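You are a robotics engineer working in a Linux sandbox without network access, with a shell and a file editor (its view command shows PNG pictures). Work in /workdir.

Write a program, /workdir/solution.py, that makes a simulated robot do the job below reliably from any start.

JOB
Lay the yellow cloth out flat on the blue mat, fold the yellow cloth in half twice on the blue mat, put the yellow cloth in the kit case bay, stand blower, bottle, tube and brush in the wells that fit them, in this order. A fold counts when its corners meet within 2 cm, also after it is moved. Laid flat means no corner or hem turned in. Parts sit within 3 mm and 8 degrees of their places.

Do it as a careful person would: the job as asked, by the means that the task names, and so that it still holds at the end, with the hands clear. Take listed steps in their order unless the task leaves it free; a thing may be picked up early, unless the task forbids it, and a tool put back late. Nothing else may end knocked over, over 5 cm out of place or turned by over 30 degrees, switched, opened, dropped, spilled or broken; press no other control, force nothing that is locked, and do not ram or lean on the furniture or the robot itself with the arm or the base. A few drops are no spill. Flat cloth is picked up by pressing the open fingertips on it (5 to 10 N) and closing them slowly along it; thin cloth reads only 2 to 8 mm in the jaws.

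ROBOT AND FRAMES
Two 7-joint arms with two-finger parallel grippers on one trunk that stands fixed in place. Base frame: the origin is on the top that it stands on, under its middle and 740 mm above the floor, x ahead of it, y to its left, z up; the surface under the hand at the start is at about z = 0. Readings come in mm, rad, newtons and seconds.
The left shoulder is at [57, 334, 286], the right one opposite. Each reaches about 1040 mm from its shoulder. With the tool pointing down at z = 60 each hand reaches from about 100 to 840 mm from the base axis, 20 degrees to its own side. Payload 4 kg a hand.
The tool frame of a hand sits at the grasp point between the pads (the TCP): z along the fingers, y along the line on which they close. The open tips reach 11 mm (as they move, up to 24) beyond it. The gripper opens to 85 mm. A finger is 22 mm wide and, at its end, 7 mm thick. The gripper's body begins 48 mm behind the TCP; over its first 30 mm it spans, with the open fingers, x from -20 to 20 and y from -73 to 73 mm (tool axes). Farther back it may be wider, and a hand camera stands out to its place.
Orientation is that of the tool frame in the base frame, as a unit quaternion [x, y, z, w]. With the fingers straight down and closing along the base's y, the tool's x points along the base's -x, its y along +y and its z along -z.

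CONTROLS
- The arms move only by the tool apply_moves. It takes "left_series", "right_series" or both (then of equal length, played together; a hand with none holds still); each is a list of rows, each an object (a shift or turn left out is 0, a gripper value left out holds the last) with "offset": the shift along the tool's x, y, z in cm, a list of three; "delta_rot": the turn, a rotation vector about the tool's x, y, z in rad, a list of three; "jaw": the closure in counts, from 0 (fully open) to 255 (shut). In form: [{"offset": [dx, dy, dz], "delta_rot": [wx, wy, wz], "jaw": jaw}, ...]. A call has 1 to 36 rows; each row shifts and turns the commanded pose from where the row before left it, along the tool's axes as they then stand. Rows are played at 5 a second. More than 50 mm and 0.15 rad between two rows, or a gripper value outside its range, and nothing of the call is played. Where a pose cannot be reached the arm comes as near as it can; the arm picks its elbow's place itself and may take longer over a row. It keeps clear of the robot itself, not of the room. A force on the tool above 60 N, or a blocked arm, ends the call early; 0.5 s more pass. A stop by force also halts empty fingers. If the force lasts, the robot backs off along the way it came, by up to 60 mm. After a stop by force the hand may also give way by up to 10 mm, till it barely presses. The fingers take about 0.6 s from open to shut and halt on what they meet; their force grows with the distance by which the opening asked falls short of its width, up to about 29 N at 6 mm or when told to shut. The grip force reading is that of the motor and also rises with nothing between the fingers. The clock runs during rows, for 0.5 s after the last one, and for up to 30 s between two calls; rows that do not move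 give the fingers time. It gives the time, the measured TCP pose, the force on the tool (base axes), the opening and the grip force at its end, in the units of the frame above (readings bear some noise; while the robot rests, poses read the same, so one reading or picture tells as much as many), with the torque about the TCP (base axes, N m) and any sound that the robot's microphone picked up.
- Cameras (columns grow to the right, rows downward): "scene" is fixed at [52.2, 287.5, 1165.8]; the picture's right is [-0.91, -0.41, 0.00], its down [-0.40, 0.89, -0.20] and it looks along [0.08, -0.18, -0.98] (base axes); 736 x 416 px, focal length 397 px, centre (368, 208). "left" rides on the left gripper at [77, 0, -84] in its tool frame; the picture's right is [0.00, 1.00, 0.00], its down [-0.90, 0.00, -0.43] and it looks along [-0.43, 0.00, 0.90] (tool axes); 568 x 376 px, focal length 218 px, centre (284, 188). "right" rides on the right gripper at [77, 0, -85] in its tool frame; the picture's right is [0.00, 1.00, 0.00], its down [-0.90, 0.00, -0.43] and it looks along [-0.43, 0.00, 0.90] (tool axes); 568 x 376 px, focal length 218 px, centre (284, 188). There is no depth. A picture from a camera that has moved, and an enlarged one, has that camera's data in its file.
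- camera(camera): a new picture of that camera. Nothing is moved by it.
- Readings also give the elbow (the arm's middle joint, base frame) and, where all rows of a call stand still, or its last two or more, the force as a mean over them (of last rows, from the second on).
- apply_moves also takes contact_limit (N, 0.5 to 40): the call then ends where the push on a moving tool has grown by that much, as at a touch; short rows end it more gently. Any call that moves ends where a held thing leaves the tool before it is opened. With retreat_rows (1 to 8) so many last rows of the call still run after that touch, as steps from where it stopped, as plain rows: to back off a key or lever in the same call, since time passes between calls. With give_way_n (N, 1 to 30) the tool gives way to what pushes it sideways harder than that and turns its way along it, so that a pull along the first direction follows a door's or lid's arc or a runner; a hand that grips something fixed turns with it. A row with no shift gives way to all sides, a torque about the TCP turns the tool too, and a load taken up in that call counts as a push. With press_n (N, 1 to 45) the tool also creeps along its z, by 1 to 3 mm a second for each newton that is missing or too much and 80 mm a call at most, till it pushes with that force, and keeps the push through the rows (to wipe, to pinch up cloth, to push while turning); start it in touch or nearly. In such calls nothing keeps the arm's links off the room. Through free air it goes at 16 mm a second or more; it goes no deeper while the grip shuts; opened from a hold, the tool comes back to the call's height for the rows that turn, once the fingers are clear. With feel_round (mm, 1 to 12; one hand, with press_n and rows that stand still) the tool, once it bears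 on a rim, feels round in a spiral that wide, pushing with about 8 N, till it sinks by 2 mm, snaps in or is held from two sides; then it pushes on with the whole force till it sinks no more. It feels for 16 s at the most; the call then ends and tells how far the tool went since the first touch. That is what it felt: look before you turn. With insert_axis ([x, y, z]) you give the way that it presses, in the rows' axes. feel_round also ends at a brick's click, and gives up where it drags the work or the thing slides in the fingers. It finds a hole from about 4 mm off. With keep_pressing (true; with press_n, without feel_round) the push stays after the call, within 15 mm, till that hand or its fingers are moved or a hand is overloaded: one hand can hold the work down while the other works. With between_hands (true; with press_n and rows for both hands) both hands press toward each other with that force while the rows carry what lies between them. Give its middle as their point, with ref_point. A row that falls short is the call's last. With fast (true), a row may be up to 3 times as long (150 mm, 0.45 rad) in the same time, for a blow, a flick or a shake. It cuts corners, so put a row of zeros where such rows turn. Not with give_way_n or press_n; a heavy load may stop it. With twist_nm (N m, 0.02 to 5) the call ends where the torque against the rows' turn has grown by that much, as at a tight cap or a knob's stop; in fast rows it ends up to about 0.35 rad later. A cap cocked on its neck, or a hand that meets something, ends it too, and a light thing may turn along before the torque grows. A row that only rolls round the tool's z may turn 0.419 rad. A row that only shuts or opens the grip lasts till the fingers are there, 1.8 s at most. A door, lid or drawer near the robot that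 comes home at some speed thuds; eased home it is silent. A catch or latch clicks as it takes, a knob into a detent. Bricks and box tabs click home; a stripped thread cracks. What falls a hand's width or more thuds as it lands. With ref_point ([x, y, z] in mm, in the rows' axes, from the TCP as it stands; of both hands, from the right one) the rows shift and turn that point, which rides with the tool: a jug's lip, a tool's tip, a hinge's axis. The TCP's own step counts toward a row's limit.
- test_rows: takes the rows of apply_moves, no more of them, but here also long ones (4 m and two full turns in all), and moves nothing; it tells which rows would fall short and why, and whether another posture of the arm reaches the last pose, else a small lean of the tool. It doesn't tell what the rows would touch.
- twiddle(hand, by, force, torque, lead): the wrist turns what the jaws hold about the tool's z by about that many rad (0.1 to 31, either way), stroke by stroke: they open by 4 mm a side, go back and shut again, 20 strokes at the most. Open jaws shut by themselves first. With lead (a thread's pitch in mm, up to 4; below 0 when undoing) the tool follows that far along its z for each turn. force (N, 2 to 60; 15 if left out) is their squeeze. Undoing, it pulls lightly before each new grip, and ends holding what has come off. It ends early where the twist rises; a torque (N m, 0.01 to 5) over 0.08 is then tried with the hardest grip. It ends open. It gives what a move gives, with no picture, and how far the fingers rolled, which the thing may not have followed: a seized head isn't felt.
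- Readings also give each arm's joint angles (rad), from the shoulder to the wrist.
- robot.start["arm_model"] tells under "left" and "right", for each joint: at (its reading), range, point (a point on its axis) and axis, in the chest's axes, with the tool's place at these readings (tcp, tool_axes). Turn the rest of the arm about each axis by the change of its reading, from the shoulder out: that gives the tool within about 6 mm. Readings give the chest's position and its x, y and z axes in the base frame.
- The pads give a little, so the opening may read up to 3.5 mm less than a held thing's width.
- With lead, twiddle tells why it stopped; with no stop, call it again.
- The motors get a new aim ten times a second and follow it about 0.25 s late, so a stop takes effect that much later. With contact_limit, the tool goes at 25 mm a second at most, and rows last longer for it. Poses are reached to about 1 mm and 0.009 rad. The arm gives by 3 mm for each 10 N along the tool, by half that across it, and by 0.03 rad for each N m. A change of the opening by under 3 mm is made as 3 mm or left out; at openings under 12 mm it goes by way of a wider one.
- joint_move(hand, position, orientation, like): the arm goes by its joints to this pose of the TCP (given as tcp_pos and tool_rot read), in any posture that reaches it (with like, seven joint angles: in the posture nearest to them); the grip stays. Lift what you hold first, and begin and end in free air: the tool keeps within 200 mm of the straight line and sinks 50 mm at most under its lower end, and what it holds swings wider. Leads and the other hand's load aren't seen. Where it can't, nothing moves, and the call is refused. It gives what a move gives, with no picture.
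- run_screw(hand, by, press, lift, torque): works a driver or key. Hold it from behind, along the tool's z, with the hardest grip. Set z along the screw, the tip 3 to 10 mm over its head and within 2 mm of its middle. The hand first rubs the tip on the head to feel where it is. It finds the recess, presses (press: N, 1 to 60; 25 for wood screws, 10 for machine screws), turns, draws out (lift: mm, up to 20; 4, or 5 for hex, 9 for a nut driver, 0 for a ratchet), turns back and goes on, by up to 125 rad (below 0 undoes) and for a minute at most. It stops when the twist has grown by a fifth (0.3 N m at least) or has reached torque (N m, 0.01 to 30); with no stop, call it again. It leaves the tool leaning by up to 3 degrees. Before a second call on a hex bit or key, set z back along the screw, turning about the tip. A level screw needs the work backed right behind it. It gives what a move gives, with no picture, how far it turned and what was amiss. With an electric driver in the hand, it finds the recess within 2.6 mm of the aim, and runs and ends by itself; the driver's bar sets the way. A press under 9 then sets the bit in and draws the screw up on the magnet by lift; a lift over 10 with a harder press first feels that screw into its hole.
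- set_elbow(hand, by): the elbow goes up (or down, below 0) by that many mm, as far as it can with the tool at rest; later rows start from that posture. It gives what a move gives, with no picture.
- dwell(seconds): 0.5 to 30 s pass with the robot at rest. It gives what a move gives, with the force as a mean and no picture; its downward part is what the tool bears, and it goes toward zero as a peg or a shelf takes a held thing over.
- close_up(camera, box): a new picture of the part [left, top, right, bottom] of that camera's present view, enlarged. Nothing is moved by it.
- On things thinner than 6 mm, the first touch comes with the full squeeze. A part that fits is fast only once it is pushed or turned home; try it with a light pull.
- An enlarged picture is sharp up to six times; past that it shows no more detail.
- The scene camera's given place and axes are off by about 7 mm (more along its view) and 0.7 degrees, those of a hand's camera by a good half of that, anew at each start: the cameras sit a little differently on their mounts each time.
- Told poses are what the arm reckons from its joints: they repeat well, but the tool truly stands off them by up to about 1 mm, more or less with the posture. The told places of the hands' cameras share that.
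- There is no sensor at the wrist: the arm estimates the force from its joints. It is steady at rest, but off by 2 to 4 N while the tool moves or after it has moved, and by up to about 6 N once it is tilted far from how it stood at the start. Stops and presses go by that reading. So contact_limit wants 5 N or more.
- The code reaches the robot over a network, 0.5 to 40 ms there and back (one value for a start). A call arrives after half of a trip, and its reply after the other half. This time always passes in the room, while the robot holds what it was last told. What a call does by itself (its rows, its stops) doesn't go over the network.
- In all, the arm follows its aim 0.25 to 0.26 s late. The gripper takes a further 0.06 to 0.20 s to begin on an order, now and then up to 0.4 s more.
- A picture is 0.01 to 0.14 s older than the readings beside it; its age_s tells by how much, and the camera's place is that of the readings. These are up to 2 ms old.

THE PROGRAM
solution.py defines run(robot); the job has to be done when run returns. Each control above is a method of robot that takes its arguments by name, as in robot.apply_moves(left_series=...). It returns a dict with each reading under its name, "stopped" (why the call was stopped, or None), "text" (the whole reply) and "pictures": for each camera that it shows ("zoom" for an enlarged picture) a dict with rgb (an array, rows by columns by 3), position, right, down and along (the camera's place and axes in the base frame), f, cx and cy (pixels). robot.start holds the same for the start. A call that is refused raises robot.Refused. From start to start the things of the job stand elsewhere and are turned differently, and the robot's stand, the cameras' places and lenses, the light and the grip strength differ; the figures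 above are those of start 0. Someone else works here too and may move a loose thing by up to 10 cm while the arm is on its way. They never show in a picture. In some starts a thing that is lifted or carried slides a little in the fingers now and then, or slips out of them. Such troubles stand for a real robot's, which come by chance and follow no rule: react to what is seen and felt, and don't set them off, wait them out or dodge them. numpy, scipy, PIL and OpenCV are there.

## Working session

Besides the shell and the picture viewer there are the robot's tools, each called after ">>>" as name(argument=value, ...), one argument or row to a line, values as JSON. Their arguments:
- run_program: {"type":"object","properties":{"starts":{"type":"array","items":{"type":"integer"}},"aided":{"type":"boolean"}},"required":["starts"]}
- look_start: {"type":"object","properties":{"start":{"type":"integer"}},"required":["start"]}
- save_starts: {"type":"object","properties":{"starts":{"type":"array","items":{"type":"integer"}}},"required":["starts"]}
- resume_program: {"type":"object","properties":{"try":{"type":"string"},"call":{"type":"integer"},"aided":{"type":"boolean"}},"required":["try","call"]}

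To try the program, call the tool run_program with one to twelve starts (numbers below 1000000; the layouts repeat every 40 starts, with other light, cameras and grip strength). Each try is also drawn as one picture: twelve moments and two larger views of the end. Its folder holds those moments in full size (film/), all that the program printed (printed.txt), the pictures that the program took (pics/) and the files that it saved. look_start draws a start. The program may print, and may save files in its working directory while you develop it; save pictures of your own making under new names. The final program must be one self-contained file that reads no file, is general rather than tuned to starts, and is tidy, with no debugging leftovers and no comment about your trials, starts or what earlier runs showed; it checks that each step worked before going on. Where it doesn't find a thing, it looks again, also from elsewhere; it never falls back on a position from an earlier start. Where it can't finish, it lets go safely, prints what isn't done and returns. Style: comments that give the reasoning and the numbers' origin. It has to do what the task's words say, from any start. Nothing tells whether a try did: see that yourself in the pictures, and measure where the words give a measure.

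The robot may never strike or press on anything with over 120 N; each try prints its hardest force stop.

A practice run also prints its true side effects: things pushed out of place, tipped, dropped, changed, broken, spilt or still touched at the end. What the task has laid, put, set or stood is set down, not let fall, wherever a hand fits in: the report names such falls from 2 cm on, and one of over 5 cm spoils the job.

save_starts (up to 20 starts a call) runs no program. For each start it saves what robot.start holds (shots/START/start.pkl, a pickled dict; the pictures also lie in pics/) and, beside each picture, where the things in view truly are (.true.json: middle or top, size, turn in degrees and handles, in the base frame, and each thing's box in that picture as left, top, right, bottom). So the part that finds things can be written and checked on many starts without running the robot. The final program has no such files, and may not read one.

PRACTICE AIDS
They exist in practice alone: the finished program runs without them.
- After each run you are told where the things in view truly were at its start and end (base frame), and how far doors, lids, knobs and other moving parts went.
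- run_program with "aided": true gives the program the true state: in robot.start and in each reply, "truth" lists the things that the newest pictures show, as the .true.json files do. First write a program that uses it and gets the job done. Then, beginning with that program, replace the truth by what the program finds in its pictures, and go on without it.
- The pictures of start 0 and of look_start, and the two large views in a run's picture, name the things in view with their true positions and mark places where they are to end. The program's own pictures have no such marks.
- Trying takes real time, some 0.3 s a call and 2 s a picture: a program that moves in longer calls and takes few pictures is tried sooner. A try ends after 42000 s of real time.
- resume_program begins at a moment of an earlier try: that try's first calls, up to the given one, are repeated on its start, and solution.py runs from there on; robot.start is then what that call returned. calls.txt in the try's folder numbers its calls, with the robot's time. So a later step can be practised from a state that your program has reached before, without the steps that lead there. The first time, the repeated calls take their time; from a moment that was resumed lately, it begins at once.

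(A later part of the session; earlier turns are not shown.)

```bash
cd /workdir; cat dev/parts.py; cat dev/e16.py dev/e13.py; cat mk ll
```

```text
# ---------------------------------------------------------------- handling the four things

# The TCP's height on a thing. The pads lie on its widest part, and at 30 degrees of tilt
# the fingertips end just above the case when it stands in its well.
GRIP_HEIGHT = {"blower": 54.0, "bottle": 52.0, "tube": 52.0, "brush": 55.0}
GRIP_WIDTH = {"blower": 49.0, "bottle": 30.0, "tube": 22.0, "brush": 16.0}
PLAY = 20.0       # by which the jaws open wider than a thing
SQUEEZE = 7.0     # by which they are told to shut narrower: this gives their full force
LOW = 8.0         # a carried thing's foot over the mat
HOVER = 75.0      # above a grip, for a last look
PARKED = 140.0    # the band along the mat's right edge that the cloth never sweeps
WELL_YAW = -50.0  # the right hand then reaches the wells past the row and past the left arm's base


@dataclass(frozen=True)
class Hold:
    """How a thing sits between the pads. They centre it and leave it three freedoms: the hand's
    tilt at which it is upright, the TCP's height on it, and how far its axis misses the TCP."""
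    hand: str
    name: str
    tilt: float
    height: float
    miss: float

    def thing(self, pose):
        across, axis = (pose.axes @ np.insert(heading(angle), 1, 0) for angle in (self.tilt, self.tilt - 90))
        return Thing(self.name, pose.pos - self.height * axis + self.miss * across, axis)

    def standing_at(self, foot, yaw):
        pose = tilted(np.zeros(3), yaw, self.tilt)
        return pose.moved(foot - self.thing(pose).foot)


def grip_on(thing, hand, yaw, tilt):
    """The pose that takes a thing, standing or lying, with this yaw and tilt, and the hold that it gives."""
    pose = unwound(hand, tilted(thing.point(GRIP_HEIGHT[thing.name] if thing.upright else 42), yaw, tilt))
    tips = (pose.pos[2] - tip_reach(GRIP_WIDTH[thing.name]) * np.cos(np.radians(tilt))
            - HALF_FINGER * abs(np.sin(np.radians(tilt))))
    pose = pose.raised(max(1.5 - tips, 0))
    axis, foot = thing.axis @ pose.axes, (thing.foot - pose.pos) @ pose.axes
    upright = bearing(axis[[0, 2]]) + 90
    return pose, Hold(hand, thing.name, upright, -foot @ axis, foot[[0, 2]] @ heading(upright))


class Parts:
    """Moves the blower, the bottle, the tube and the brush."""

    def __init__(self, site):
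        self.site, self.arms = site, site.arms
        self.cloth = None  # balls over the cloth while it lies on the mat
        self.hold, self.width = None, None  # and the opening at which it was gripped

    def locate(self):
        """Finds the things that aren't in their wells, from further places if need be."""
        site, views = self.site, []
        low, high = np.array([10.0, site.right]), np.array([site.far, site.case.centre[1] + 150])
        for y, reaches in ((230, (440, 380)), (270, (380, 470)), (450, (380, 380)), (600, (380, 440))):
            site.travel(site.lookout(site.right + y, reaches))
            views += [site.eyes.look(hand) for hand in HANDS]
            found = {}
            for name in (name for name in WELLS if name not in site.stood):
                thing, score = find_thing(views, name, low, high)
                if thing is not None:
                    spot = thing.point(40)[:2]
                    close = [site.eyes.look(view.camera, thing.box(35)) for view in views[-2:] if view.shows(thing.point(40))]
                    thing, score = find_thing(close, name, spot - 60, spot + 60)
                found[name] = (thing, score)
            log('locate', {n: (t and R0(t.foot), t and bool(t.upright), round(s, 2), t and miss(t)) for n, (t, s) in found.items()})
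            site.things.update({name: thing for name, (thing, score) in found.items() if score > 0.45})
            missing = [name for name, (_, score) in found.items() if score <= 0.45]
            if not missing:
                return
        raise Trouble(f"the {missing[0]} wasn't found")

    def gap(self, hand, pose, opening, name):
        """The room round the hand; its fingertips may come close to the mat."""
        middles, radii = hand_balls(pose, opening)
        return min(self.site.clearance((middles, radii), but=name), np.min((middles[:, 2] - radii)[radii > 6]) + 5)

    def grips(self, name, hands, toward):
        """The grips that keep clear of everything else, those first that have most room and turn least."""
        thing, grips = self.site.things[name], []
        if thing.upright:  # under 30 degrees the blower's nozzle would meet the gripper's body
            angles = itertools.product(range(0, 360, 15), (30, 40))
        else:  # a quarter turn about the closing line is to stand it up
            angles = [(bearing(thing.axis), 45), (bearing(thing.axis), 52), (bearing(thing.axis) + 180, -32)]
        for (yaw, tilt), hand in itertools.product(angles, hands):
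            pose, hold = grip_on(thing, hand, yaw, tilt)
            way = [pose.raised(z) for z in (0, 25, 50, HOVER)]
            if in_reach(hand, way[0]) and in_reach(hand, way[-1]):
                room = min(self.gap(hand, step, GRIP_WIDTH[name] + PLAY, name) for step in way)
                if room > 3:
                    cost = abs(pose.yaw - toward) / 25 + abs(tilt) / 5 + 8 * (hand == "left") - min(room, 22)
                    grips.append((cost, pose, hold))
        return [grip[1:] for grip in sorted(grips, key=lambda grip: grip[0])]

    def carrying_way(self, hold, start, foot, yaw):
        """Poses that take the held thing from the pose start to stand with its foot above this point.
        It is carried as low as it can be, by a detour if need be, so that a slip does least harm."""
        def free(pose):
            balls = hold.thing(pose).balls
            return (self.site.clearance(balls, but=hold.name) > 9 and in_reach(hold.hand, pose)
                    and (self.cloth is None or gap_between(balls, self.cloth) > 0)
                    and self.gap(hold.hand, pose, GRIP_WIDTH[hold.name], hold.name) > 6)

        thing = hold.thing(start)
        first, last = thing.point(GRIP_HEIGHT[hold.name])[:2], foot[:2]
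        across = left_of(unit(last - first))
        vias = [first + share * (last - first) + aside * across
                for aside in (0, 50, -50, 100, -100, 160, -160) for share in (0.5, 0.2, 0.8)]
        vias = [via for via in vias if 40 < via[0] < self.site.far - 30 and via[1] > self.site.right + 30]
        for z in (LOW, 40, 95, 135):
            rise = self.righting(hold, start, hold.standing_at(at_height(first, z), start.yaw))
            for via in vias if z > foot[2] - 1 and (thing.upright or all(map(free, rise[2:]))) else ():
                legs = np.linalg.norm([via - first, last - via], axis=1)
                count = int(max(legs.sum() / 25, abs(yaw - start.yaw) / 8)) + 2
                spots = np.column_stack([np.interp(np.linspace(0, legs.sum(), count), [0, legs[0], legs.sum()], line)
                                         for line in np.transpose([first, via, last])])
                way = []
                for spot, turn in zip(spots, np.linspace(start.yaw, yaw, count)):
                    way.append(hold.standing_at(at_height(spot, z), turn))
                    if len(way) > 1 and not free(way[-1]):
                        break
                else:
                    return rise + way
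        return None

    @staticmethod
    def righting(hold, start, end):
        """Poses that lift the held thing and turn it upright, with its lowest point just off the mat."""
        poses = [start.toward(end, share) for share in np.linspace(0, 1, 2 if hold.thing(start).upright else 10)]
        return [pose.raised(max(LOW - hold.thing(pose).rims[..., 2].min(), 0)) for pose in poses]

    def stand_by(self, hand, point):
        """A pose in which the idle hand is out of the way and has this point in sight."""
        spot = np.array([430.0, np.clip(point[1] + 330 * SIDE[hand], -520, 500), 390.0])
        return tilted(spot, 90 * SIDE[hand], 25)

    def pick(self, name, pose, hold):
        """Takes a last look from above the grip, since the thing may have been moved, and grips it."""
        site, hand, thing = self.site, hold.hand, self.site.things[name]
        site.travel({hand: pose.raised(HOVER), OTHER[hand]: self.stand_by(OTHER[hand], thing.foot)}, GRIP_WIDTH[name] + PLAY)
        views = [site.eyes.look(hand, thing.box(20))]
        if thing.upright:
            seen, score = refine(views, lambda x: standing(name, x), thing.foot[:2], [3.0, 3.0])
        else:
            seen, score = refine(views, lambda x: lying(name, x[:2], x[2]),
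                                 [*thing.point(40)[:2], bearing(thing.axis)], [3.0, 3.0, 6.0])
        shift = seen.point(hold.height) - thing.point(hold.height)
        log('pick', name, hand, round(pose.yaw), round(hold.tilt), R0(shift, 1), round(score, 2), miss(seen))
        if score < 0.45 or np.linalg.norm(shift) > 10:
            raise Trouble(f"the {name} is no longer where it was")
        pose = pose.moved(shift)
        self.arms.go(Step({hand: pose.raised(15)}, speed=90), Step({hand: pose}, speed=45), Step(rows=1))
        self.arms.go(Step(jaws={hand: GRIP_WIDTH[name] - SQUEEZE}, rows=4), Step(rows=2))
        log('grip', self.arms.width(hand), self.arms.readings[hand + '_finger_force'])
        self.hold, self.width = hold, self.arms.width(hand)
        self.check_grip()

    def check_grip(self):
        """Empty jaws reach the opening asked, and they close in on a thing that is slipping out."""
        hold, width = self.hold, self.arms.width(self.hold.hand)
        if not -SQUEEZE + 1 < width - GRIP_WIDTH[hold.name] < 6 or width < self.width - 2.5:
            self.hold = None
            raise Trouble(f"the {hold.name} isn't in the hand")

    def carry(self, foot, yaw):
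        hand = self.hold.hand
        way = self.carrying_way(self.hold, self.arms.aim[hand], foot, yaw)
        if way is None:
            raise Trouble(f"no clear way was found for the {self.hold.name}")
        helper = {OTHER[hand]: self.stand_by(OTHER[hand], foot)}
        if SIDE[hand] * (foot[1] - way[0].pos[1]) < 0:  # the idle hand makes room first
            self.arms.go(Step(helper))
        self.arms.go(Step({hand: way[0]}, speed=80), *(Step({hand: pose}, speed=150) for pose in way[1:]))
        self.arms.settle(Step({hand: way[-1], **helper}))
        self.check_grip()

    def look_at_hold(self):
        """Measures with both cameras whether the thing has slid or turned between the pads."""
        hold, pose = self.hold, self.arms.pose(self.hold.hand)
        views = [self.site.eyes.look(hand, hold.thing(pose).box(15)) for hand in HANDS]

        def fitted(start):
            def thing(x):
                return Hold(hold.hand, hold.name, *x).thing(pose)
            return refine(views, thing, start, [4.0, 4.0, 2.0], result=lambda x: Hold(hold.hand, hold.name, *x))

        as_taken = np.mean([agreement(view, hold.thing(pose)) for view in views])
        new, score = max((fitted([hold.tilt + turn, hold.height, hold.miss]) for turn in (0, 14, -14)), key=lambda r: r[1])
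        log('hold', R0([hold.tilt, hold.height, hold.miss], 1), round(as_taken, 2), '->', R0([new.tilt, new.height, new.miss], 1), round(score, 2), 'true', true_hold(hold, pose))
        if DEBUG: dump_hold(views, hold, pose)
        if as_taken < 0.15 and score < 0.45:
            self.hold = None
            raise Trouble(f"the {hold.name} has slid out of the grip")
        if score > as_taken + 0.06:
            self.hold = new
        return self.hold is new

    def release(self):
        hold, pose = self.hold, self.arms.aim[self.hold.hand]
        self.hold = None
        self.arms.go(Step(jaws={hold.hand: GRIP_WIDTH[hold.name] + 14}, rows=4), Step(rows=1),
                     Step({hold.hand: pose.raised(25)}, speed=60))
        self.arms.settle(Step({hold.hand: pose.raised(HOVER)}, speed=120))

    def lower(self, foot, speed):
        """Lowers the held thing's foot to this point. Returns whether it met something on the way."""
        hand = self.hold.hand
        goal = self.hold.standing_at(foot, self.arms.aim[hand].yaw)
        cause = self.arms.move(Step({hand: goal}, speed=speed), contact_limit=6)
        self.check_grip()
        return cause is not None

    def seen_standing(self, hand, name, foot):
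        """Looks down on the thing that was just let go. Returns whether it stands there."""
        view = self.site.eyes.look(hand, standing(name, foot, foot[2]).box(20))
        thing, score = refine([view], lambda x: standing(name, x, foot[2]), foot[:2], [3.0, 3.0])
        self.site.things[name] = thing
        log('stands', name, R0(thing.foot - foot, 1), round(score, 2), miss(thing))
        return score > 0.45 and np.linalg.norm(thing.foot - foot) < 5

    def set_down(self, spot, yaw):
        """Stands the held thing on the mat."""
        hand, name = self.hold.hand, self.hold.name
        self.carry(at_height(spot, LOW), yaw)
        self.look_at_hold()
        self.arms.go(Step({hand: self.hold.standing_at(at_height(spot, 6), yaw)}, speed=80))
        self.lower(at_height(spot, -1.5), 15)
        self.release()
        if not self.seen_standing(hand, name, at_height(spot, 0)):
            raise Trouble(f"the {name} doesn't stand where it was set down")

    def parking(self, hold, start):
        """A free spot in the band along the mat's right edge that this hold reaches, and the yaw there."""
        site, options = self.site, []
        for spot in grid((160, site.right + 60), (site.far - 59, site.right + 111), 16.0).reshape(-1, 2):
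            room = site.clearance(standing(hold.name, spot).balls, but=hold.name)
            if room > 25:
                cost = np.linalg.norm(spot - start.pos[:2]) / 10 + abs(spot[1] - site.right - 95) / 3 - min(room, 45)
                options += [(cost + abs(turn) / 8, spot, start.yaw + turn) for turn in range(-90, 91, 30)]
        for _, spot, yaw in sorted(options, key=lambda option: option[0]):
            pose = hold.standing_at(at_height(spot, 0), yaw)
            if (in_reach(hold.hand, pose) and in_reach(hold.hand, pose.raised(HOVER))
                    and min(self.gap(hold.hand, pose.raised(z), GRIP_WIDTH[hold.name] + PLAY, hold.name) for z in (0, 40)) > 10):
                return (spot, yaw) if self.carrying_way(hold, start, at_height(spot, LOW), yaw) else None
        return None

    def park(self, name):
        for pose, hold in self.grips(name, HANDS, -90)[:12]:
            place = self.parking(hold, pose)
            if place and self.site.way_to({hold.hand: pose, OTHER[hold.hand]: self.stand_by(OTHER[hold.hand], pose.pos)}):
                self.pick(name, pose, hold)
                self.set_down(*place)
                return
        raise Trouble(f"no way was found to move the {name}")

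    def recover(self):
        """After a step that failed: sets down what is still held, and frees the hands."""
        if self.hold is not None:
            try:
                self.check_grip()
                place = self.parking(self.hold, self.arms.aim[self.hold.hand])
                if place:
                    self.set_down(*place)
            except Trouble as trouble:
                print("While setting a thing aside:", trouble)
        if self.hold is not None:
            self.lower(at_height(self.hold.thing(self.arms.aim[self.hold.hand]).foot, -2), 25)
            self.release()
        self.site.withdraw()

    def clear_mat(self, outline):
        """Stands the things that the cloth would sweep over aside, the outermost first."""
        spots = grid(outline.line.min(axis=0), outline.line.max(axis=0) + 20, 20.0).reshape(-1, 2)
        middles = at_height(spots[outline.covers(spots)], 25)
        self.cloth = (middles, np.full(len(middles), 30.0))  # a heap is up to 55 high
        self.locate()
        troubles = 0
        while troubles < 6:
            in_the_way = [thing for thing in self.site.things.values() if not thing.upright
                          or thing.foot[1] + thing.radius > self.site.right + PARKED]
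            if not in_the_way:
                self.cloth = None
                return
            in_the_way.sort(key=lambda thing: thing.foot[1])
            try:
                self.park(in_the_way[troubles % len(in_the_way)].name)
            except Trouble as trouble:
                print("Trying again:", trouble)
                troubles += 1
                self.recover()
                self.locate()
        raise Trouble("the mat couldn't be cleared for the cloth")

    def before_well(self, hold, start):
        """A point over the bay from which the hand's camera sees the well beside the held thing, and a yaw for it."""
        case = self.site.case
        for turn, off in itertools.product((0, 15, -15, 30, -30, -45), (60, 80, 105)):
            yaw = WELL_YAW + turn
            point = at_height(case.well(hold.name) + off * heading(case.turn), 45)
            way = [hold.standing_at(at_height(case.well(hold.name) + share * off * heading(case.turn), z), yaw)
                   for share, z in ((0, CASE_FLOOR), (0, 45), (0.33, 45), (0.67, 45), (1, 45))]
            others = [thing.balls for name, thing in self.site.things.items() if name != hold.name]
            if (all(in_reach(hold.hand, pose) for pose in way)
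                    and all(gap_between(hand_balls(pose, GRIP_WIDTH[hold.name] + 14), balls) > 4 for pose in way for balls in others)
                    and self.carrying_way(hold, start, point, yaw)):
                return point, yaw
        return None

    def insert(self):
        """Carries the held thing to its well, measures both, and lowers it to the well's floor."""
        site, hand, name = self.site, self.hold.hand, self.hold.name
        for _ in range(3):
            place = self.before_well(self.hold, self.arms.aim[hand])
            if place is None:
                raise Trouble(f"the {name}'s well is out of reach")
            self.carry(*place)
            guess = site.case.well(name)
            well = measure_well(site.eyes.look(hand, box_round(guess, WELLS[name][1] + 14, CASE_TOP, CASE_TOP)), guess, WELLS[name][1])
            if well is not None:
                break
            site.follow_case(site.eyes.look("left"))
        else:
            raise Trouble(f"the {name}'s well wasn't found")
        site.move_case(fit_case(site.case, {name: well}))
        log('well', name, R0(well - guess, 1), 'true', true_well(name, well))
        self.look_at_hold()
        self.arms.go(*(Step({hand: self.hold.standing_at(at_height(well, z), place[1])}, speed=70) for z in (45, CASE_TOP + 5)))
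        if DEBUG: SPY.peek(); log('above', miss(standing(name, well, CASE_TOP + 5)))
        if self.lower(at_height(well, CASE_TOP - 8), 12):
            down = -UP @ self.arms.aim[hand].axes
            self.arms.move(Step({hand: self.arms.aim[hand]}, rows=5), press_n=8, feel_round=5, insert_axis=down.tolist())
            self.check_grip()
        foot = self.hold.thing(self.arms.pose(hand)).foot
        log('entered', R0(foot - at_height(well, 0), 1), R0(self.arms.force(hand)))
        if foot[2] > CASE_TOP - 4:
            self.arms.go(Step({hand: self.arms.aim[hand].raised(20)}, speed=60))
            raise Trouble(f"the {name} didn't go into its well")
        self.lower(at_height(foot, CASE_FLOOR - 1.5), 20)
        log('seated', R0(self.hold.thing(self.arms.pose(hand)).foot - at_height(well, 0), 1), R0(self.arms.force(hand)))
        self.release()
        if not self.seen_standing(hand, name, at_height(well, CASE_FLOOR)):
            raise Trouble(f"the {name} doesn't stand in its well")
        site.stood.append(name)

    def stand(self, name):
        """Stands a thing in its well. One that has fallen, or that the right hand can't take, is first parked."""
        site = self.site
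        for _ in range(6):
            try:
                grips = self.grips(name, ["right"], WELL_YAW)[:8] if site.things[name].upright else []
                grip = next(((pose, hold) for pose, hold in grips if self.before_well(hold, pose)
                             and site.way_to({"right": pose, "left": self.stand_by("left", pose.pos)})), None)
                if grip is None:
                    self.park(name)
                    continue
                self.pick(name, *grip)
                self.insert()
                return
            except Trouble as trouble:
                print("Trying again:", trouble)
                self.recover()
                self.locate()
        raise Trouble(f"the {name} couldn't be stood in its well")
ROUNDS=6
STOP=lambda c:len(SPY.stages)>1 and SPY.stages[-2]>=1 and SPY.stages[-1]==0
@guarded
def run(r):
    s=site_for(r);c=Cloth(s);p=Parts(s)
    c.finish()
    p.locate()
    for n in WELLS: p.stand(n)
ROUNDS=9;FOLD_PINCH=26;SWEEP=20
STOP=lambda c:len(SPY.stages)>1 and SPY.stages[-2]>=1 and SPY.stages[-1]==0
_so=Cloth.stage_of
def lenient(c,o):
    st=_so(c,o);a=o.area/CLOTH**2
    if st==HEAP and c.stage==FLAT and .42<a<.6: log('FORCED');return STRIP
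    if st==HEAP and c.stage==STRIP and .2<a<.33: log('FORCED');return PACKET
    return st
Cloth.stage_of=lenient
@guarded
def run(r):
    global FOLD_PINCH,SWEEP
    v=int(abs(r.start['pictures']['scene']['position'].sum())*1000)
    FOLD_PINCH=(26,20,15)[v%3];SWEEP=(20,20+FOLD_PINCH+22)[v//3%2];log('VARIANT',FOLD_PINCH,SWEEP)
    s=site_for(r);c=Cloth(s);p=Parts(s)
    p.clear_mat(c.look())
    log('CLEARED')
    try: c.finish()
    except (Done,Trouble): 
        if c.stage==HEAP and max(SPY.stages)<1: raise
    if c.stage!=STOWED: raise Done()
    p.locate()
    for n in WELLS: p.stand(n)
#!/bin/bash
cd /workdir/dev; for f in "$@"; do cat $f.py; echo; echo; done > ../solution.py; python3 -m py_compile ../solution.py
#!/bin/bash
cd /workdir; d=$(ls -d runs/*_start* | tail -1); grep -vE "look" $d/log.txt | cut -c1-${1:-170} | tr -d "'" ; python3 mont.py pics/a.png 3 340 $d/o0[1-6].png
```

```bash
cd /workdir; cat dev/survey.py dev/spy.py
```

```text
# ---------------------------------------------------------------- the survey


CRUISE = 190.0  # TCP height at which fingers and camera pass over the tallest thing, the blower (116)
# The mast's foot and the arms' bases, as stacks of balls.
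POSTS = (np.array([(x, y, z) for x, y in ((0, 0), (60, 330), (60, -330)) for z in range(0, 200, 30)], float),
         np.repeat([68.0, 55.0, 55.0], 7))


class Site:
    """The robot with what it has learnt of the table: the case, the mat's edges and the cameras' corrections."""

    def __init__(self, robot):
        self.robot = robot
        self.arms = Arms(robot)
        self.eyes = Eyes(robot, self.arms)
        self.case, self.far, self.right = None, None, None
        self.things, self.stood = {}, []  # by name; the names of those that stand in their wells

    def clearance(self, balls, but=None):
        """The least gap between these balls and the case's walls, the robot's posts and the things."""
        middles, radii = balls
        local = self.case.local(middles)
        outside = np.linalg.norm(np.maximum(np.abs(local) - CASE_HALF, 0), axis=1)
        inside = np.maximum(np.min(BAY_HALF - np.abs(local - BAY_MIDDLE), axis=1), 0)
        walls = np.hypot(outside + inside, np.maximum(middles[:, 2] - CASE_TOP, 0))
        gaps = [np.min(walls - radii), gap_between(balls, POSTS)]
        return min(gaps + [gap_between(balls, thing.balls) for name, thing in self.things.items() if name != but])

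    def over_case(self):
        """A pose from which the left camera has all wells in sight, ahead of its fingers."""
        return tilted([370, self.case.centre[1] + 125, 390], 90, 25)

    def follow_case(self, view):
        """Checks in a whole view that the case is where it was, and finds it anew if it isn't."""
        empty = [name for name in WELLS if name not in self.stood] or list(WELLS)[-1:]
        wells = measure_wells(view, self.case, empty)
        if len(wells) < min(len(empty), 2):
            case, match = match_case(view, self.case.turn + np.arange(-32, 33, 2))
            log('case anew', R0(case.centre), case.turn, round(match, 2))
            if match > 0.45 and np.abs(case.outline() - self.case.outline()).max() > 6:
                self.move_case(fit_case(case, measure_wells(view, case, empty)))

    def move_case(self, case):
        self.case = case
        self.things.update({name: standing(name, case.well(name), CASE_FLOOR) for name in self.stood})

    def lookout(self, y, reaches):
        """Poses from which the cameras look down on the mat from either side of y. Each sees 420 mm
        toward the other and 60 the other way, where its fingers begin. From x = 380 on, the
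        upper arms lean forward, away from where the first joint winds."""
        return {hand: tilted([x, y + 195 * SIDE[hand], 380], 70 * SIDE[hand], 25) for hand, x in zip(HANDS, reaches)}

    def way_to(self, goal, opening=JAW_MAX):
        """A way through the air to these poses on which the empty hands keep apart; None if there is none."""
        now = self.arms.aim
        goal = {**now, **goal}
        high = {hand: now[hand].raised(max(CRUISE - now[hand].pos[2], 0)) for hand in HANDS}
        over = {hand: goal[hand].raised(max(CRUISE - goal[hand].pos[2], 0)) for hand in HANDS}

        def apart(poses):
            between = (poses["left"].pos - poses["right"].pos) * [1, 1, 0]
            shift = unit(between) * max(380 - np.linalg.norm(between), 0) / 2
            return {hand: poses[hand].moved(SIDE[hand] * shift) for hand in HANDS}

        # At the ends of this line, high over the table, each hand can turn any way.
        free = {hand: Pose([420, 230 * SIDE[hand], 330], high[hand].yaw) for hand in HANDS}
        detours = [[], [apart(over)], [apart(high)], [apart(high), apart(over)]]
        detours += [[apart(high), {**apart(high), hand: apart(over)[hand]}, apart(over)] for hand in HANDS]
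        detours += [[free, {hand: replace(free[hand], yaw=over[hand].yaw) for hand in HANDS}]]
        widest = max(opening, *self.arms.jaw.values())
        least = min(4, hands_gap(high, widest) - 2, hands_gap(over, widest) - 2)
        for detour in detours:
            way = [high, *detour, over, goal]
            passed = [poses for first, last in zip(way, way[1:-1]) for poses in along_way(first, last)]
            if all(hands_gap(poses, widest) > least for poses in passed) and self.arms.can_follow(way):
                return way
        return None

    def unwind(self, limit):
        """Moves close by a shoulder wind that arm's first joint toward its stop. While it is unwound
        the hand may sink by 50 mm, so it is first lifted."""
        wound = [hand for hand in HANDS if self.arms.winding(hand) > limit]
        low = {hand: pose.raised(CRUISE + 50 - pose.pos[2]) for hand, pose in self.arms.aim.items() if pose.pos[2] < CRUISE + 45}
        if wound and low:
            self.arms.move(Step(low), Step(rows=1))
        for hand in wound:
            self.arms.unwind(hand)

    def travel(self, goal, opening=JAW_MAX):
        for limit in (50, 12):
            self.unwind(limit)
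            way = self.way_to(goal, opening)
            if way:
                self.arms.settle(Step(way[0]), *(Step(poses, dict.fromkeys(HANDS, opening)) for poses in way[1:]))
                return
        raise Trouble("no clear way was found for the hands")

    def withdraw(self):
        """Opens the jaws a little wider than they stand, and lifts the hands straight off the table."""
        self.arms.move(Step(jaws={hand: min(self.arms.width(hand) + 20, JAW_MAX) for hand in HANDS}, rows=4))
        self.arms.move(Step({hand: pose.raised(max(CRUISE - pose.pos[2], 0)) for hand, pose in self.arms.aim.items()}, speed=100))

    def find_case(self):
        for x, y in ((420, 60), (380, 160), (460, -40)):
            self.travel({hand: tilted([x, y + 140 * SIDE[hand], 330], 30 * SIDE[hand], 25) for hand in HANDS})
            views = [self.eyes.look(camera) for camera in self.eyes.mounts]
            case, match = max((match_case(view) for view in views), key=lambda result: result[1])
            if match > 0.6:
                return case, views
        raise Trouble("the kit case wasn't found")

    def survey(self):
        """Sees the wells and the mat's edges with each hand turned several ways, which shows up the
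        errors of its camera's mount: they turn with the hand, and the table doesn't."""
        case, views = self.find_case()
        strip = case.place(STRIP_MIDDLE)

        def over(dx, dy, z, yaw, tilt):
            return tilted(at_height(strip + [dx, dy], z), yaw, tilt)

        views += [self.eyes.look(camera, case.strip_box()) for camera in self.eyes.mounts]
        aside = tilted([430, strip[1] + 200, 400], 90, 25)
        for left, right, near in ((over(60, 60, 230, 75, 25), over(100, -520, 300, -100, 25), "left"),
                                  (over(50, 40, 300, 170, 12), over(100, -480, 300, -175, 15), "left"),
                                  (aside, over(20, -100, 190, -85, 30), "right"),
                                  (aside, over(70, -100, 190, -25, 10), "right")):
            self.unwind(50)
            self.arms.settle(Step({"left": left, "right": right}))
            views += [self.eyes.look(near, case.strip_box()), self.eyes.look(near)]
            if near == "left":
                views.append(self.eyes.look("right"))
        self.case, self.far, self.right = calibrate(self.eyes, views, case)
import time,pickle,os,traceback,builtins
NAMES={'blower':'air blower','bottle':'lens fluid bottle','tube':'swab tube','brush':'lens brush'}
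ROUNDS=12;STOP=None;DEBUG=True
class Done(Exception): pass
class Spy:
    """dev wrapper: logs notable replies and keeps the truth"""
    def __init__(s,robot):
        global SPY;SPY=s
        s._r=robot;s.Refused=robot.Refused;s.start=dict(robot.start);s.truth={};s.clock=0;s.n=0;s.stages=[];s.troubles=[];s.k=0;s.pics=0
        s.resumed=s.start.get('clock',1)>0
        if s.resumed:
            s.start.update(s.dwell(seconds=.5))
            s.start['pictures']={c:s.camera(camera=c)['pictures'][c] for c in('scene','left','right')}
        s.note(s.start)
    def note(s,r):
        for t in r.get('truth') or []: s.truth[t['name']]=t
        s.clock=r.get('clock',s.clock)
    def __getattr__(s,k):
        f=getattr(s._r,k)
        def g(**kw):
            s.n+=1
            r=f(**kw);s.note(r)
            if k in('apply_moves','dwell','joint_move','set_elbow'):
                extra=[l[:170] for l in r['text'].split('\n') if not l.startswith(('left_','right_','chest','clock','left joints','right joints')) and 'changed by as much' not in l and 'so far' not in l]
                if extra: log('   !',extra)
            if k=='test_rows' and ('every row is in reach' not in r['text'] or 'fall short' in r['text']): log('   test:',r['text'][:260].replace('\n',' '))
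            return r
        return g
    def peek(s):
        if s.truth: s.camera(camera='scene')
    def cloth(s):
        t=s.truth.get('yellow cloth')
        return '' if t is None else f"{np.array(t['own_corners']).astype(int).tolist()} top {t['top_z']:.0f} open {t['lies_open']}".replace(', ',',')
    def spreadof(s):
        if 'yellow cloth' not in s.truth: return ''
        D=cdist(s.corners(),s.corners());pair=min(max(D[0,1],D[2,3]),max(D[0,3],D[1,2]))
        return f'MISS1 {pair:.0f}'*int(pair<80)+f' MISS2 {D.max():.0f}'*int(D.max()<140)
    def corners(s): return np.array(s.truth['yellow cloth']['own_corners'])
    def check_stop(s,c):
        if STOP and STOP(c): raise Done()
def log(*a):
    with open('log.txt','a') as f: builtins.print(f'#{SPY.n} {SPY.clock:.0f}s',*a,file=f)
def print(*a): log('PRINT',*a);SPY.troubles.append(' '.join(map(str,a)))
def R0(x,d=0): return str(np.round(np.array(x,float),d).tolist() if d else np.round(np.array(x,float)).astype(int).tolist()).replace(' ','')
def miss(t):
    u=SPY.truth.get(NAMES[t.name])
    return '' if u is None else 'err'+R0(t.point(t.height/2)-u['centre'],1)+(f"tilt{u['tilt']}" if u['tilt'] else '')
def true_hold(hold,pose): return miss(hold.thing(pose))
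def true_well(name,well):
    u=SPY.truth.get('kit case')
    return '' if u is None else R0(well-Case(np.array(u['centre'][:2]),u['yaw']-90).well(name),1)
def dump_hold(views,hold,pose):
    ims=[]
    for v in views:
        im=v.picture['rgb'].copy()
        for p in v.project(hold.thing(pose).rims.reshape(-1,3)): cv2.circle(im,tuple(int(x) for x in np.clip(p,-9999,9999)),0,(255,255,0),1)
        ims.append(cv2.resize(im,(426,282)))
    cv2.imwrite(f'hold{SPY.n:03d}.jpg',np.hstack(ims)[...,::-1])
def dump(o,c,scale=1.2):
    half=max(np.ptp(o.line,axis=0).max()/2+25,130);scale=240/half;mid=(o.line.min(0)+o.line.max(0))/2
    pts=grid(mid-half,mid+half,1/scale)[::-1,::-1];v=o.views[0];name=f'o{SPY.k:02d}';SPY.k+=1
    im=np.ascontiguousarray(np.dstack([v.sample(v.picture['rgb'][...,k],at_height(pts,o.z)) for k in range(3)]).astype(np.uint8))
    px=lambda p:tuple(int(round(v)) for v in((pts[0,0]-p[:2])*scale)[::-1])
    for p in o.line[::4]: cv2.circle(im,px(p),0,(255,255,255),1)
    for e,f in o.hems: cv2.line(im,px(e.start-5*e.inward),px(e.end-5*e.inward),(0,255,0),1)
    if 'yellow cloth' in SPY.truth:
        for q in SPY.corners(): cv2.circle(im,px(q),3,(255,0,255),1)
    cv2.putText(im,f'{o.area/9e4:.2f} #{SPY.n}',(3,44),0,.6,(255,255,255),1)
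    cv2.imwrite(name+'.png',im[...,::-1]);log('look',name)
    pickle.dump([(v.camera,dict(v.picture),SITE.eyes.mounts[v.camera]) for v in o.views]+[SPY.truth.get('yellow cloth')],open(name+'.pkl','wb'))
def key_of(r): return '/workdir/dev/state/%.3f.pkl'%r.start['pictures']['scene']['position'].sum()
def keep(s):
    pickle.dump((s.eyes.mounts,(s.case.centre,s.case.turn),s.far,s.right),open(key_of(s.robot),'wb'))
def site_for(r):
    global SITE
    SITE=s=Site(r)
    if r.resumed: s.eyes.mounts,c,s.far,s.right=pickle.load(open(key_of(r),'rb'));s.case=Case(*c)
    else: s.survey();keep(s)
    return s
NS=[0]
def dump_scan(grip,views):
    pickle.dump((grip,[(y,v.camera,dict(v.picture),SITE.eyes.mounts[v.camera]) for y,v in views.items()],SPY.truth.get('yellow cloth')),open(f'scan{NS[0]}.pkl','wb'));NS[0]+=1
def guarded(f):
    def run(robot):
        r=Spy(robot)
        try: f(r);end='ok'
        except Done: end='stop'
        except Exception as e: log(traceback.format_exc());end=repr(e)[:150]
        builtins.print(end,f'{r.clock:.0f}s stages',''.join(map(str,r.stages)),'troubles',len(r.troubles))
    return run
```

```bash
cd /workdir; cat dev/outline.py; ./ll 200; wc -l runs/023_start11/calls.txt; sed -n '350,372p' runs/023_start11/calls.txt | cut -c1-90
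```

```text
# ---------------------------------------------------------------- the cloth's outline

CLOTH = 310.0  # its side, measured when it lies flat


@dataclass(frozen=True, eq=False)
class Edge:
    """A straight stretch of the outline, with the cloth on its left."""
    start: np.ndarray
    end: np.ndarray

    @property
    def length(self):
        return float(np.linalg.norm(self.end - self.start))

    @property
    def along(self):
        return unit(self.end - self.start)

    @property
    def inward(self):
        return left_of(self.along)

    @property
    def middle(self):
        return (self.start + self.end) / 2


@dataclass(frozen=True, eq=False)
class Corner:
    """Where two straight stretches meet; gap is how far the outline stays short of that point."""
    tip: np.ndarray
    before: Edge
    after: Edge
    gap: float

    @property
    def angle(self):
        return 180.0 - wrap(bearing(self.after.along) - bearing(self.before.along))

    @property
    def inward(self):
        return unit(self.after.along - self.before.along)


def fit_line(points):
    middle = points.mean(axis=0)
    along = np.linalg.svd(points - middle, full_matrices=False)[2][0]
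    return middle, along * np.sign(along @ (points[-1] - points[0]))


def meeting(first, second):
    """Where two lines, each a point and a direction, cross."""
    (p, u), (q, v) = first, second
    return p + u * ((q - p) @ left_of(v)) / (u @ left_of(v) or 1e-9)


def largest_patch(cover):
    """The largest patch of a plan with 1 mm cells, and its border: anticlockwise, a point each mm."""
    labels, count = ndimage.label(ndimage.binary_opening(cover > 0.5))
    areas = np.bincount(labels.ravel())[1:]
    if count == 0 or areas.max() < 1500:
        raise Trouble("the yellow cloth wasn't found")
    mask = ndimage.binary_fill_holes(labels == 1 + np.argmax(areas))
    contours, _ = cv2.findContours(mask.astype(np.uint8), cv2.RETR_EXTERNAL, cv2.CHAIN_APPROX_NONE)
    line = ndimage.gaussian_filter1d(max(contours, key=len)[:, 0, ::-1].astype(float), 1.5, axis=0, mode="wrap")
    if cv2.contourArea(line.astype(np.float32), oriented=True) < 0:
        line = line[::-1]
    line = np.vstack([line, line[:1]])
    way = np.concatenate([[0], np.cumsum(np.linalg.norm(np.diff(line, axis=0), axis=1))])
    return mask, np.column_stack([np.interp(np.arange(0, way[-1], 1.0), way, line[:, axis]) for axis in (0, 1)])


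def sharp_bends(line):
    """Where a border turns outward by over 35 degrees between the 12 mm before and the 12 mm after."""
    back, ahead = line - np.roll(line, 12, axis=0), np.roll(line, -12, axis=0) - line
    bend = wrap(np.degrees(np.arctan2(ahead[:, 1], ahead[:, 0]) - np.arctan2(back[:, 1], back[:, 0])))
    return np.flatnonzero((bend > 35) & (bend == ndimage.maximum_filter1d(bend, 21, mode="wrap")))


class Outline:
    """The cloth's footprint. Raised folds seem to cover more than they do, each view in another
    direction, so a spot counts only if all views that show it are yellow there."""

    def __init__(self, views, low, high, z=1.0):
        points = at_height(grid(low, high, 1.0), z)
        seen = np.array([view.shows(points) & view.clear_of_hand(points) for view in views])
        yellow = np.array([view.sample(view.colours["yellow"], points) for view in views])
        self.mask, line = largest_patch(np.where(seen, yellow, 1.0).min(axis=0) * seen.any(axis=0))
        self.views, self.low, self.z, self.area = views, np.array(low, float), z, float(self.mask.sum())
        self.line, self.middle = self.low + line, self.low + np.argwhere(self.mask).mean(axis=0)

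    def covers(self, xy):
        cells = np.round(np.asarray(xy) - self.low).astype(int)
        inside = np.all((cells >= 0) & (cells < self.mask.shape), axis=-1)
        cells = np.clip(cells, 0, np.array(self.mask.shape) - 1)
        return inside & self.mask[cells[..., 0], cells[..., 1]]

    def run_from(self, index, way, play=1.0):
        """The outline from a tip on, forward (way 1) or back (-1), for as long as it is straight."""
        points = self.line[(index + way * np.arange(5, 340)) % len(self.line)]
        for count in range(16, len(points), 4):
            middle, along = fit_line(points[:count])
            if np.abs((points[:count] - middle) @ left_of(along)).max() > play * (1.5 + 0.015 * count):
                return points[:max(count - int(9 * play), 12)]
        return points

    def rim(self, point, inward):
        """How far inward of this point the cloth begins, over the width of a finger."""
        depths = np.arange(-14, 15)
        spots = point + np.arange(-8, 9, 4)[:, None, None] * left_of(inward) + depths[:, None] * inward
        return float(np.median(depths[0] - 0.5 + np.sum(~self.covers(spots), axis=1)))

    @cached_property
    def corners(self):
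        """The outline's sharp outward bends."""
        corners = []
        for index in sharp_bends(self.line):
            runs = [self.run_from(index, way) for way in (-1, 1)]
            # Near the tip an edge is followed more closely than by the line through all of it.
            before, after = (fit_line(run[:40]) for run in runs)
            if abs(before[1] @ left_of(after[1])) > 0.3:
                tip = meeting(before, after)
                corners.append(Corner(tip, Edge(runs[0][-1], tip), Edge(tip, runs[1][-1]),
                                      float(np.linalg.norm(self.line - tip, axis=1).min())))
        return corners

    def stray(self, edge):
        """How far the outline strays from a straight edge."""
        return cdist(np.linspace(edge.start, edge.end, 40), self.line).min(axis=1).max()

    @property
    def square_corners(self):
        return [corner for corner in self.corners if abs(corner.angle - 90) < 20 and corner.gap < 7
                and min(corner.before.length, corner.after.length) > 25]

    @cached_property
    def hems(self):
        """Whole sides of the cloth that lie free between two square corners, each with its flaws in mm."""
        hems = []
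        for first, second in itertools.permutations(self.square_corners, 2):
            edge = Edge(first.tip, second.tip)
            if (abs(edge.length - CLOTH) < 25 and self.stray(edge) < 25
                    and min(first.after.along @ edge.along, second.before.along @ edge.along) > 0.93):
                hems.append((edge, abs(edge.length - CLOTH) + first.gap + second.gap
                             + (abs(first.angle - 90) + abs(second.angle - 90)) / 2))
        return hems

    @cached_property
    def hem_parts(self):
        """The fairly straight stretches that begin at a square corner."""
        parts = []
        for corner in self.square_corners:
            index = np.argmin(np.linalg.norm(self.line - corner.tip, axis=1))
            parts += [Edge(self.run_from(index, -1, 2)[-1], corner.tip), Edge(corner.tip, self.run_from(index, 1, 2)[-1])]
        return parts

    @cached_property
    def sides(self):
        """The four straight lines that fit the outline best, as edges in anticlockwise order."""
        box = cv2.boxPoints(cv2.minAreaRect(self.line.astype(np.float32))).astype(float)
        box = box[np.argsort([bearing(point - self.middle) for point in box])]
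        ends = [int(np.argmin(np.linalg.norm(self.line - point, axis=1))) for point in box]
        lines = []
        for first, last in zip(ends, np.roll(ends, -1)):
            count = (last - first) % len(self.line)
            lines.append(fit_line(np.roll(self.line, -first, axis=0)[count // 12:max(count - count // 12, 2)]))
        tips = [meeting(lines[i - 1], lines[i]) for i in range(4)]
        return [Edge(tips[i - 1], tips[i]) for i in range(4)]

    @property
    def side_pairs(self):
        """The lengths of the opposite sides."""
        return [(self.sides[first].length, self.sides[first + 2].length) for first in (0, 1)]

    @property
    def least_reach(self):
        """The shortest distance between the outline's four tips; a hem that is tucked under shortens it."""
        tips = np.array([self.line[np.argmax(self.line @ (edge.start - self.middle))] for edge in self.sides])
        return np.linalg.norm(tips - np.roll(tips, 1, axis=0), axis=1).min()

    def side(self, outward):
        """The side that faces this way."""
        return min(self.sides, key=lambda edge: edge.inward @ heading(outward))

    def shift_in(self, view, point):
        """How far the cloth round this point has shifted in a new, closer view; None if it isn't there."""
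        half, play = 30, 14
        near = grid(point - half, point + half + 0.5, 1.0)
        wide = at_height(grid(point - half - play, point + half + play + 0.5, 1.0), self.z)
        seen = (view.shows(wide) & view.clear_of_hand(wide, 0.08)).astype(np.float32)
        signs = seen * (2 * view.sample(view.colours["yellow"], wide) - 1)
        known = (2.0 * self.covers(near) - 1).astype(np.float32)
        agree = (cv2.matchTemplate(signs, known, cv2.TM_CCORR)
                 / np.maximum(cv2.matchTemplate(seen, np.ones_like(known), cv2.TM_CCORR), 0.4 * known.size))
        shifts = grid((-play, -play), (play + 1, play + 1), 1.0)
        best = np.unravel_index(np.argmax(agree - 0.002 * np.linalg.norm(shifts, axis=-1)), agree.shape)
        log('shift', R0(shifts[best]), round(float(agree[best]), 2))
        return shifts[best] if agree[best] > 0.7 and np.abs(shifts[best]).max() < play else None
#16 376s sides [[310,312],[312,313]] 7.4 302 1.013 True
#16 376s STAGE 1 [[194,-217,1],[200,97,1],[504,99,1],[503,-211,1]] top 11 open 0.99 
#16 376s fold 1 -179 to -90
#19 380s way 4 [(1, 0), (1, 0), (0, 0), (0, 0)]
#20 380s shift [0,0] 0.98
#21 380s shift [2,0] 0.99
#22 386s pinch [1.9, 1.9]
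#24 390s hanging [1.9, 1.9] MISS1 16
#38 405s sides [[152,153],[310,315]] 4.6 150 0.501 True
#38 405s STAGE 2 [[198,-26,1],[204,-26,2],[515,-21,4],[513,-26,3]] top 17 open 0.49 MISS1 6
#38 405s fold 2
#41 412s way 46 [(90, 10), (-270, -10), (90, 10), (-270, -10)]
#42 412s shift [0,0] 1.0
#43 412s shift [1,5] 0.99
#44 424s pinch [1.9, 1.9]
#46 428s PRINT Trying again: not both layers were pinched up for the second fold
#60 443s sides [[152,155],[307,308]] 3.1 146 0.495 True
#60 443s STAGE 2 [[197,-32,1],[206,-30,2],[507,-18,4],[506,-23,3]] top 12 open 0.49 MISS1 9
#60 443s fold 2
#63 450s way 46 [(92, 10), (-268, -10), (90, 10), (-270, -10)]
#64 450s shift [0,2] 0.98
#65 450s shift [1,2] 0.98
#66 461s pinch [1.9, 2.6]
#68 466s PRINT Trying again: not both layers were pinched up for the second fold
#82 481s sides [[153,155],[306,303]] 4.4 143 0.492 True
#82 481s STAGE 2 [[192,-37,1],[204,-34,2],[494,-15,4],[498,-21,3]] top 14 open 0.49 MISS1 12
#82 481s fold 2
#85 487s way 46 [(95, 10), (-265, -10), (90, 10), (-270, -10)]
#86 487s shift [1,2] 0.97
#87 487s shift [-1,1] 0.97
#88 494s pinch [2.9, 2.6]
#90 498s hanging [2.9, 2.6] MISS1 25 MISS2 34
#104 516s sides [[160,155],[156,165]] 9.1 148 0.265 True
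#104 516s STAGE 3 [[327,24,2],[345,29,3],[343,26,1],[329,16,1]] top 24 open 0.27 MISS1 8 MISS2 21
#104 516s stow
#104 516s unwind right 43
#108 526s way 31 [(266, -5), (-274, -5), (270, -5), (-270, -5)]
#109 526s shift [-1,-1] 0.99
#110 526s shift [0,1] 0.98
#111 530s pinch [1.9, 2.9]
#113 536s hanging [1.9, 2.6] MISS1 12 MISS2 115
#116 543s unwind left 135
#129 561s sides [[157,134],[148,162]] 10.6 135 0.233 True
#129 561s STAGE 0 [[280,225,7],[300,332,5],[333,331,6],[289,225,6]] top 42 open 0.23 MISS1 33 MISS2 119
385 runs/023_start11/calls.txt
350 510.4 s apply_moves
351 510.5 s camera
352 510.5 s camera
353 510.8 s test_rows
354 513.8 s apply_moves
355 513.8 s close_up
356 513.9 s close_up
357 513.9 s test_rows
358 515.8 s apply_moves
359 515.9 s close_up
360 515.9 s close_up
361 518.8 s joint_move
362 518.8 s test_rows
363 525.5 s apply_moves
364 525.6 s test_rows
365 525.6 s close_up
366 525.6 s close_up
367 530.5 s apply_moves
368 536.2 s apply_moves
369 536.3 s camera
370 538.7 s apply_moves
371 541.4 s apply_moves
372 542.8 s apply_moves
```

```bash
cd /workdir; cat dev/lib1.py; grep -n "def \|^class " dev/vision.py
```

```text
FOLD_PINCH=26;SWEEP=20
def middle_way(c,points,lead,hang,end,outward,run):
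    back=-heading(outward);swing=wrap(outward-lead);start=points.mean(axis=0);end=at_height(end,c.floor(end))
    station=lambda m,s:m+turned(points-start,s*swing)
    up=at_height(start,hang+CASE_TOP);top=end+at_height(run*back,hang+CASE_TOP-end[2])
    st=[points,station(start+0.3*(up-start),0)]
    st+=[station(up+s*(top-up),s) for s in np.linspace(0,1,int(abs(swing)/25)+3)]
    st+=[station(end+at_height(f*back,z),1) for f,z in((run,hang),(run-0.35*hang,0.75*hang),(30,25),(8,8),(0,2))]
    return c.pair_way(st)
def close_path(poses,opening,slide,depth,n=6,leans=None):
    out=[]
    for w in np.linspace(opening,0,n+1):
        d={}
        for h,p in poses.items():
            tips=p.pos+tip_reach(0)*p.axes[:,2]
            if leans: p=holding(tips,p.yaw,p.lean+leans[h])
            d[h]=p.moved(at_height(-np.asarray(slide[h])*w/opening,-depth)+(tip_reach(0)-tip_reach(w))*p.axes[:,2])
        out.append((d,w))
    return out
def pinch2(c,poses,opening,slide,depth,n=6,leans=None):
    path=close_path(poses,opening,slide,depth,n,leans);a=c.arms
    a.go(Step(shifted(path[0][0],z=13+depth),speed=120),Step(path[0][0],speed=30),Step(rows=2))
    def st(q,w): return [(a.width(h),round(float(a.force(h)[2])),R0([(a.pose(h).pos+tip_reach(w)*q[h].axes[:,2])[2],a.pose(h).pos[2]-q[h].pos[2]],1)) for h in q]
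    f0=st(*path[0])
    a.go(*(Step(p,dict.fromkeys(poses,w)) for p,w in path[1:]),Step(rows=2))
    log('pinch2',f0,st(*path[-1]))
    return path
def fold_middle(c,o,across,outward,opening,depth,end,run):
    s=c.site;a,b=o.side(across),o.side(across+180)
    pts=at_height([e.middle+INSET*e.inward for e in(a,b)],0)
    ways=[middle_way(c,pts,bearing(pts[0]-pts[1])+k,CLOTH/2+8,end,outward,run) for k in(90,-90) if abs(wrap(bearing(pts[0]-pts[1])+k-outward))<125]
    way=min(filter(None,ways),key=lambda w:w.cost)
    log('way',round(way.cost),[(round(p.yaw),round(p.lean@heading(p.yaw))) for q in(way.poses[0],way.poses[-1]) for p in q.values()])
    s.travel(shifted(way.poses[0],z=70),opening)
    if not c.arms.can_follow(way.poses): s.unwind(12);s.travel(shifted(way.poses[0],z=70),opening)
    for d in depth:
        path=pinch2(c,way.poses[0],opening,dict.fromkeys(HANDS,(0,0)),d,8)
        c.arms.go(Step(shifted(way.poses[0],z=6),speed=30),Step(rows=2));log('widths',[c.arms.width(h) for h in HANDS])
        if min(c.arms.width(h) for h in HANDS)>2.8 or d is depth[-1]: break
        c.arms.go(*(Step(p,dict.fromkeys(HANDS,w)) for p,w in path[::-1]),Step(rows=1),Step(shifted(path[0][0],z=15)))
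    c.arms.go(*(Step(p,speed=130) for p in way.poses[1:-4]),Step(rows=4))
    SPY.peek();log('hanging',[c.arms.width(h) for h in HANDS],SPY.cloth())
    c.arms.go(*(Step(p,speed=v) for p,v in zip(way.poses[-4:],(110,130,70,40))),Step(rows=1))
    SPY.peek();log('laid',SPY.cloth())
    f=heading(outward);last=way.poses[-1]
    c.arms.go(Step(shifted(last,15*f),dict.fromkeys(HANDS,30),rows=4),Step(shifted(last,26*f,6),speed=40),Step(shifted(last,30*f,70)))

def stow2(c,o,opening=38,outside=7,roll=6,depth=.5):
    global BITE,PINCH
    case,edge,s=c.site.case,o.side(0),c.site
    keep=BITE,PINCH;BITE,PINCH=-outside,opening
    way=c.trailing_way(edge,CLOTH/2-BITE-PINCH+12,case.place(BAY_MIDDLE+[CLOTH/4,0]),case.turn,135)
    log('way',round(way.cost),[(round(p.yaw),round(p.lean@heading(p.yaw))) for q in(way.poses[0],way.poses[-1]) for p in q.values()])
    poses={h:p.moved(at_height(o.rim(pinch_points(edge,0)[way.ends[h]][:2],edge.inward)*edge.inward,0)) for h,p in way.poses[0].items()}
    BITE,PINCH=keep
    s.travel(shifted(poses,-opening/2*edge.inward,70),opening)
    if not c.arms.can_follow(way.poses): s.unwind(12);s.travel(shifted(poses,-opening/2*edge.inward,70),opening)
    pinch2(c,poses,opening,dict.fromkeys(HANDS,opening/2*edge.inward),depth,7,dict.fromkeys(HANDS,-roll*edge.inward))
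    c.arms.go(*(Step(p,speed=130) for p in way.poses[1:-4]),Step(rows=4))
    SPY.peek();log('hanging',[c.arms.width(h) for h in HANDS],SPY.cloth())
    c.arms.go(*(Step(p,speed=v) for p,v in zip(way.poses[-4:-1],(110,130,70))),Step(shifted(way.poses[-1],z=4),speed=40),Step(rows=1))
    SPY.peek();log('laid',SPY.cloth())
    f=heading(case.turn);last=shifted(way.poses[-1],z=4)
    c.arms.go(Step(shifted(last,15*f),dict.fromkeys(HANDS,30),rows=4),Step(shifted(last,26*f,8),speed=40),Step(shifted(last,30*f,70)))
4:class View:
7:    def __init__(self, camera, picture, mount):
15:    def project(self, points):
19:    def on_plane(self, pixels, z):
24:    def shows(self, points):
28:    def clear_of_hand(self, points, gap=0.28):
34:    def sample(self, layer, points):
40:    def rgb(self):
44:    def whiteness(self):
49:    def colours(self):
67:class Eyes:
70:    def __init__(self, robot, arms):
76:    def view(self, camera, picture):
79:    def expected(self, camera):
88:    def look(self, camera, points=None):
103:def grid(low, high, pitch):
108:def box_round(centre, half, low, high):
126:class Case:
131:    def axes(self):
134:    def place(self, local):
137:    def local(self, xy):
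140:    def well(self, name):
143:    def outline(self):
146:    def strip_box(self, margin=25.0):
151:def match_case(view, turns=range(-60, 61, 4)):
174:def measure_well(view, guess, radius):
199:def measure_wells(view, case, names=WELLS):
204:def fit_case(case, wells):
206:    def misfit(x):
214:def mat_border(view, axis):
232:def calibrate(eyes, views, case):
257:    def misfit(x):
288:class Thing:
294:    def height(self):
298:    def radius(self):
302:    def upright(self):
305:    def point(self, height):
309:    def rims(self):
317:    def balls(self):
325:    def box(self, margin):
331:def standing(name, xy, z=0.0):
335:def lying(name, middle, pointing):
342:def agreement(view, thing):
370:def refine(views, make, start, steps, rounds=5, result=None):
373:    def score(x):
387:def candidates(view, name, low, high):
407:def find_thing(views, name, low, high):
409:    def rated(thing):
413:    def best_of(trials, make, steps):
```

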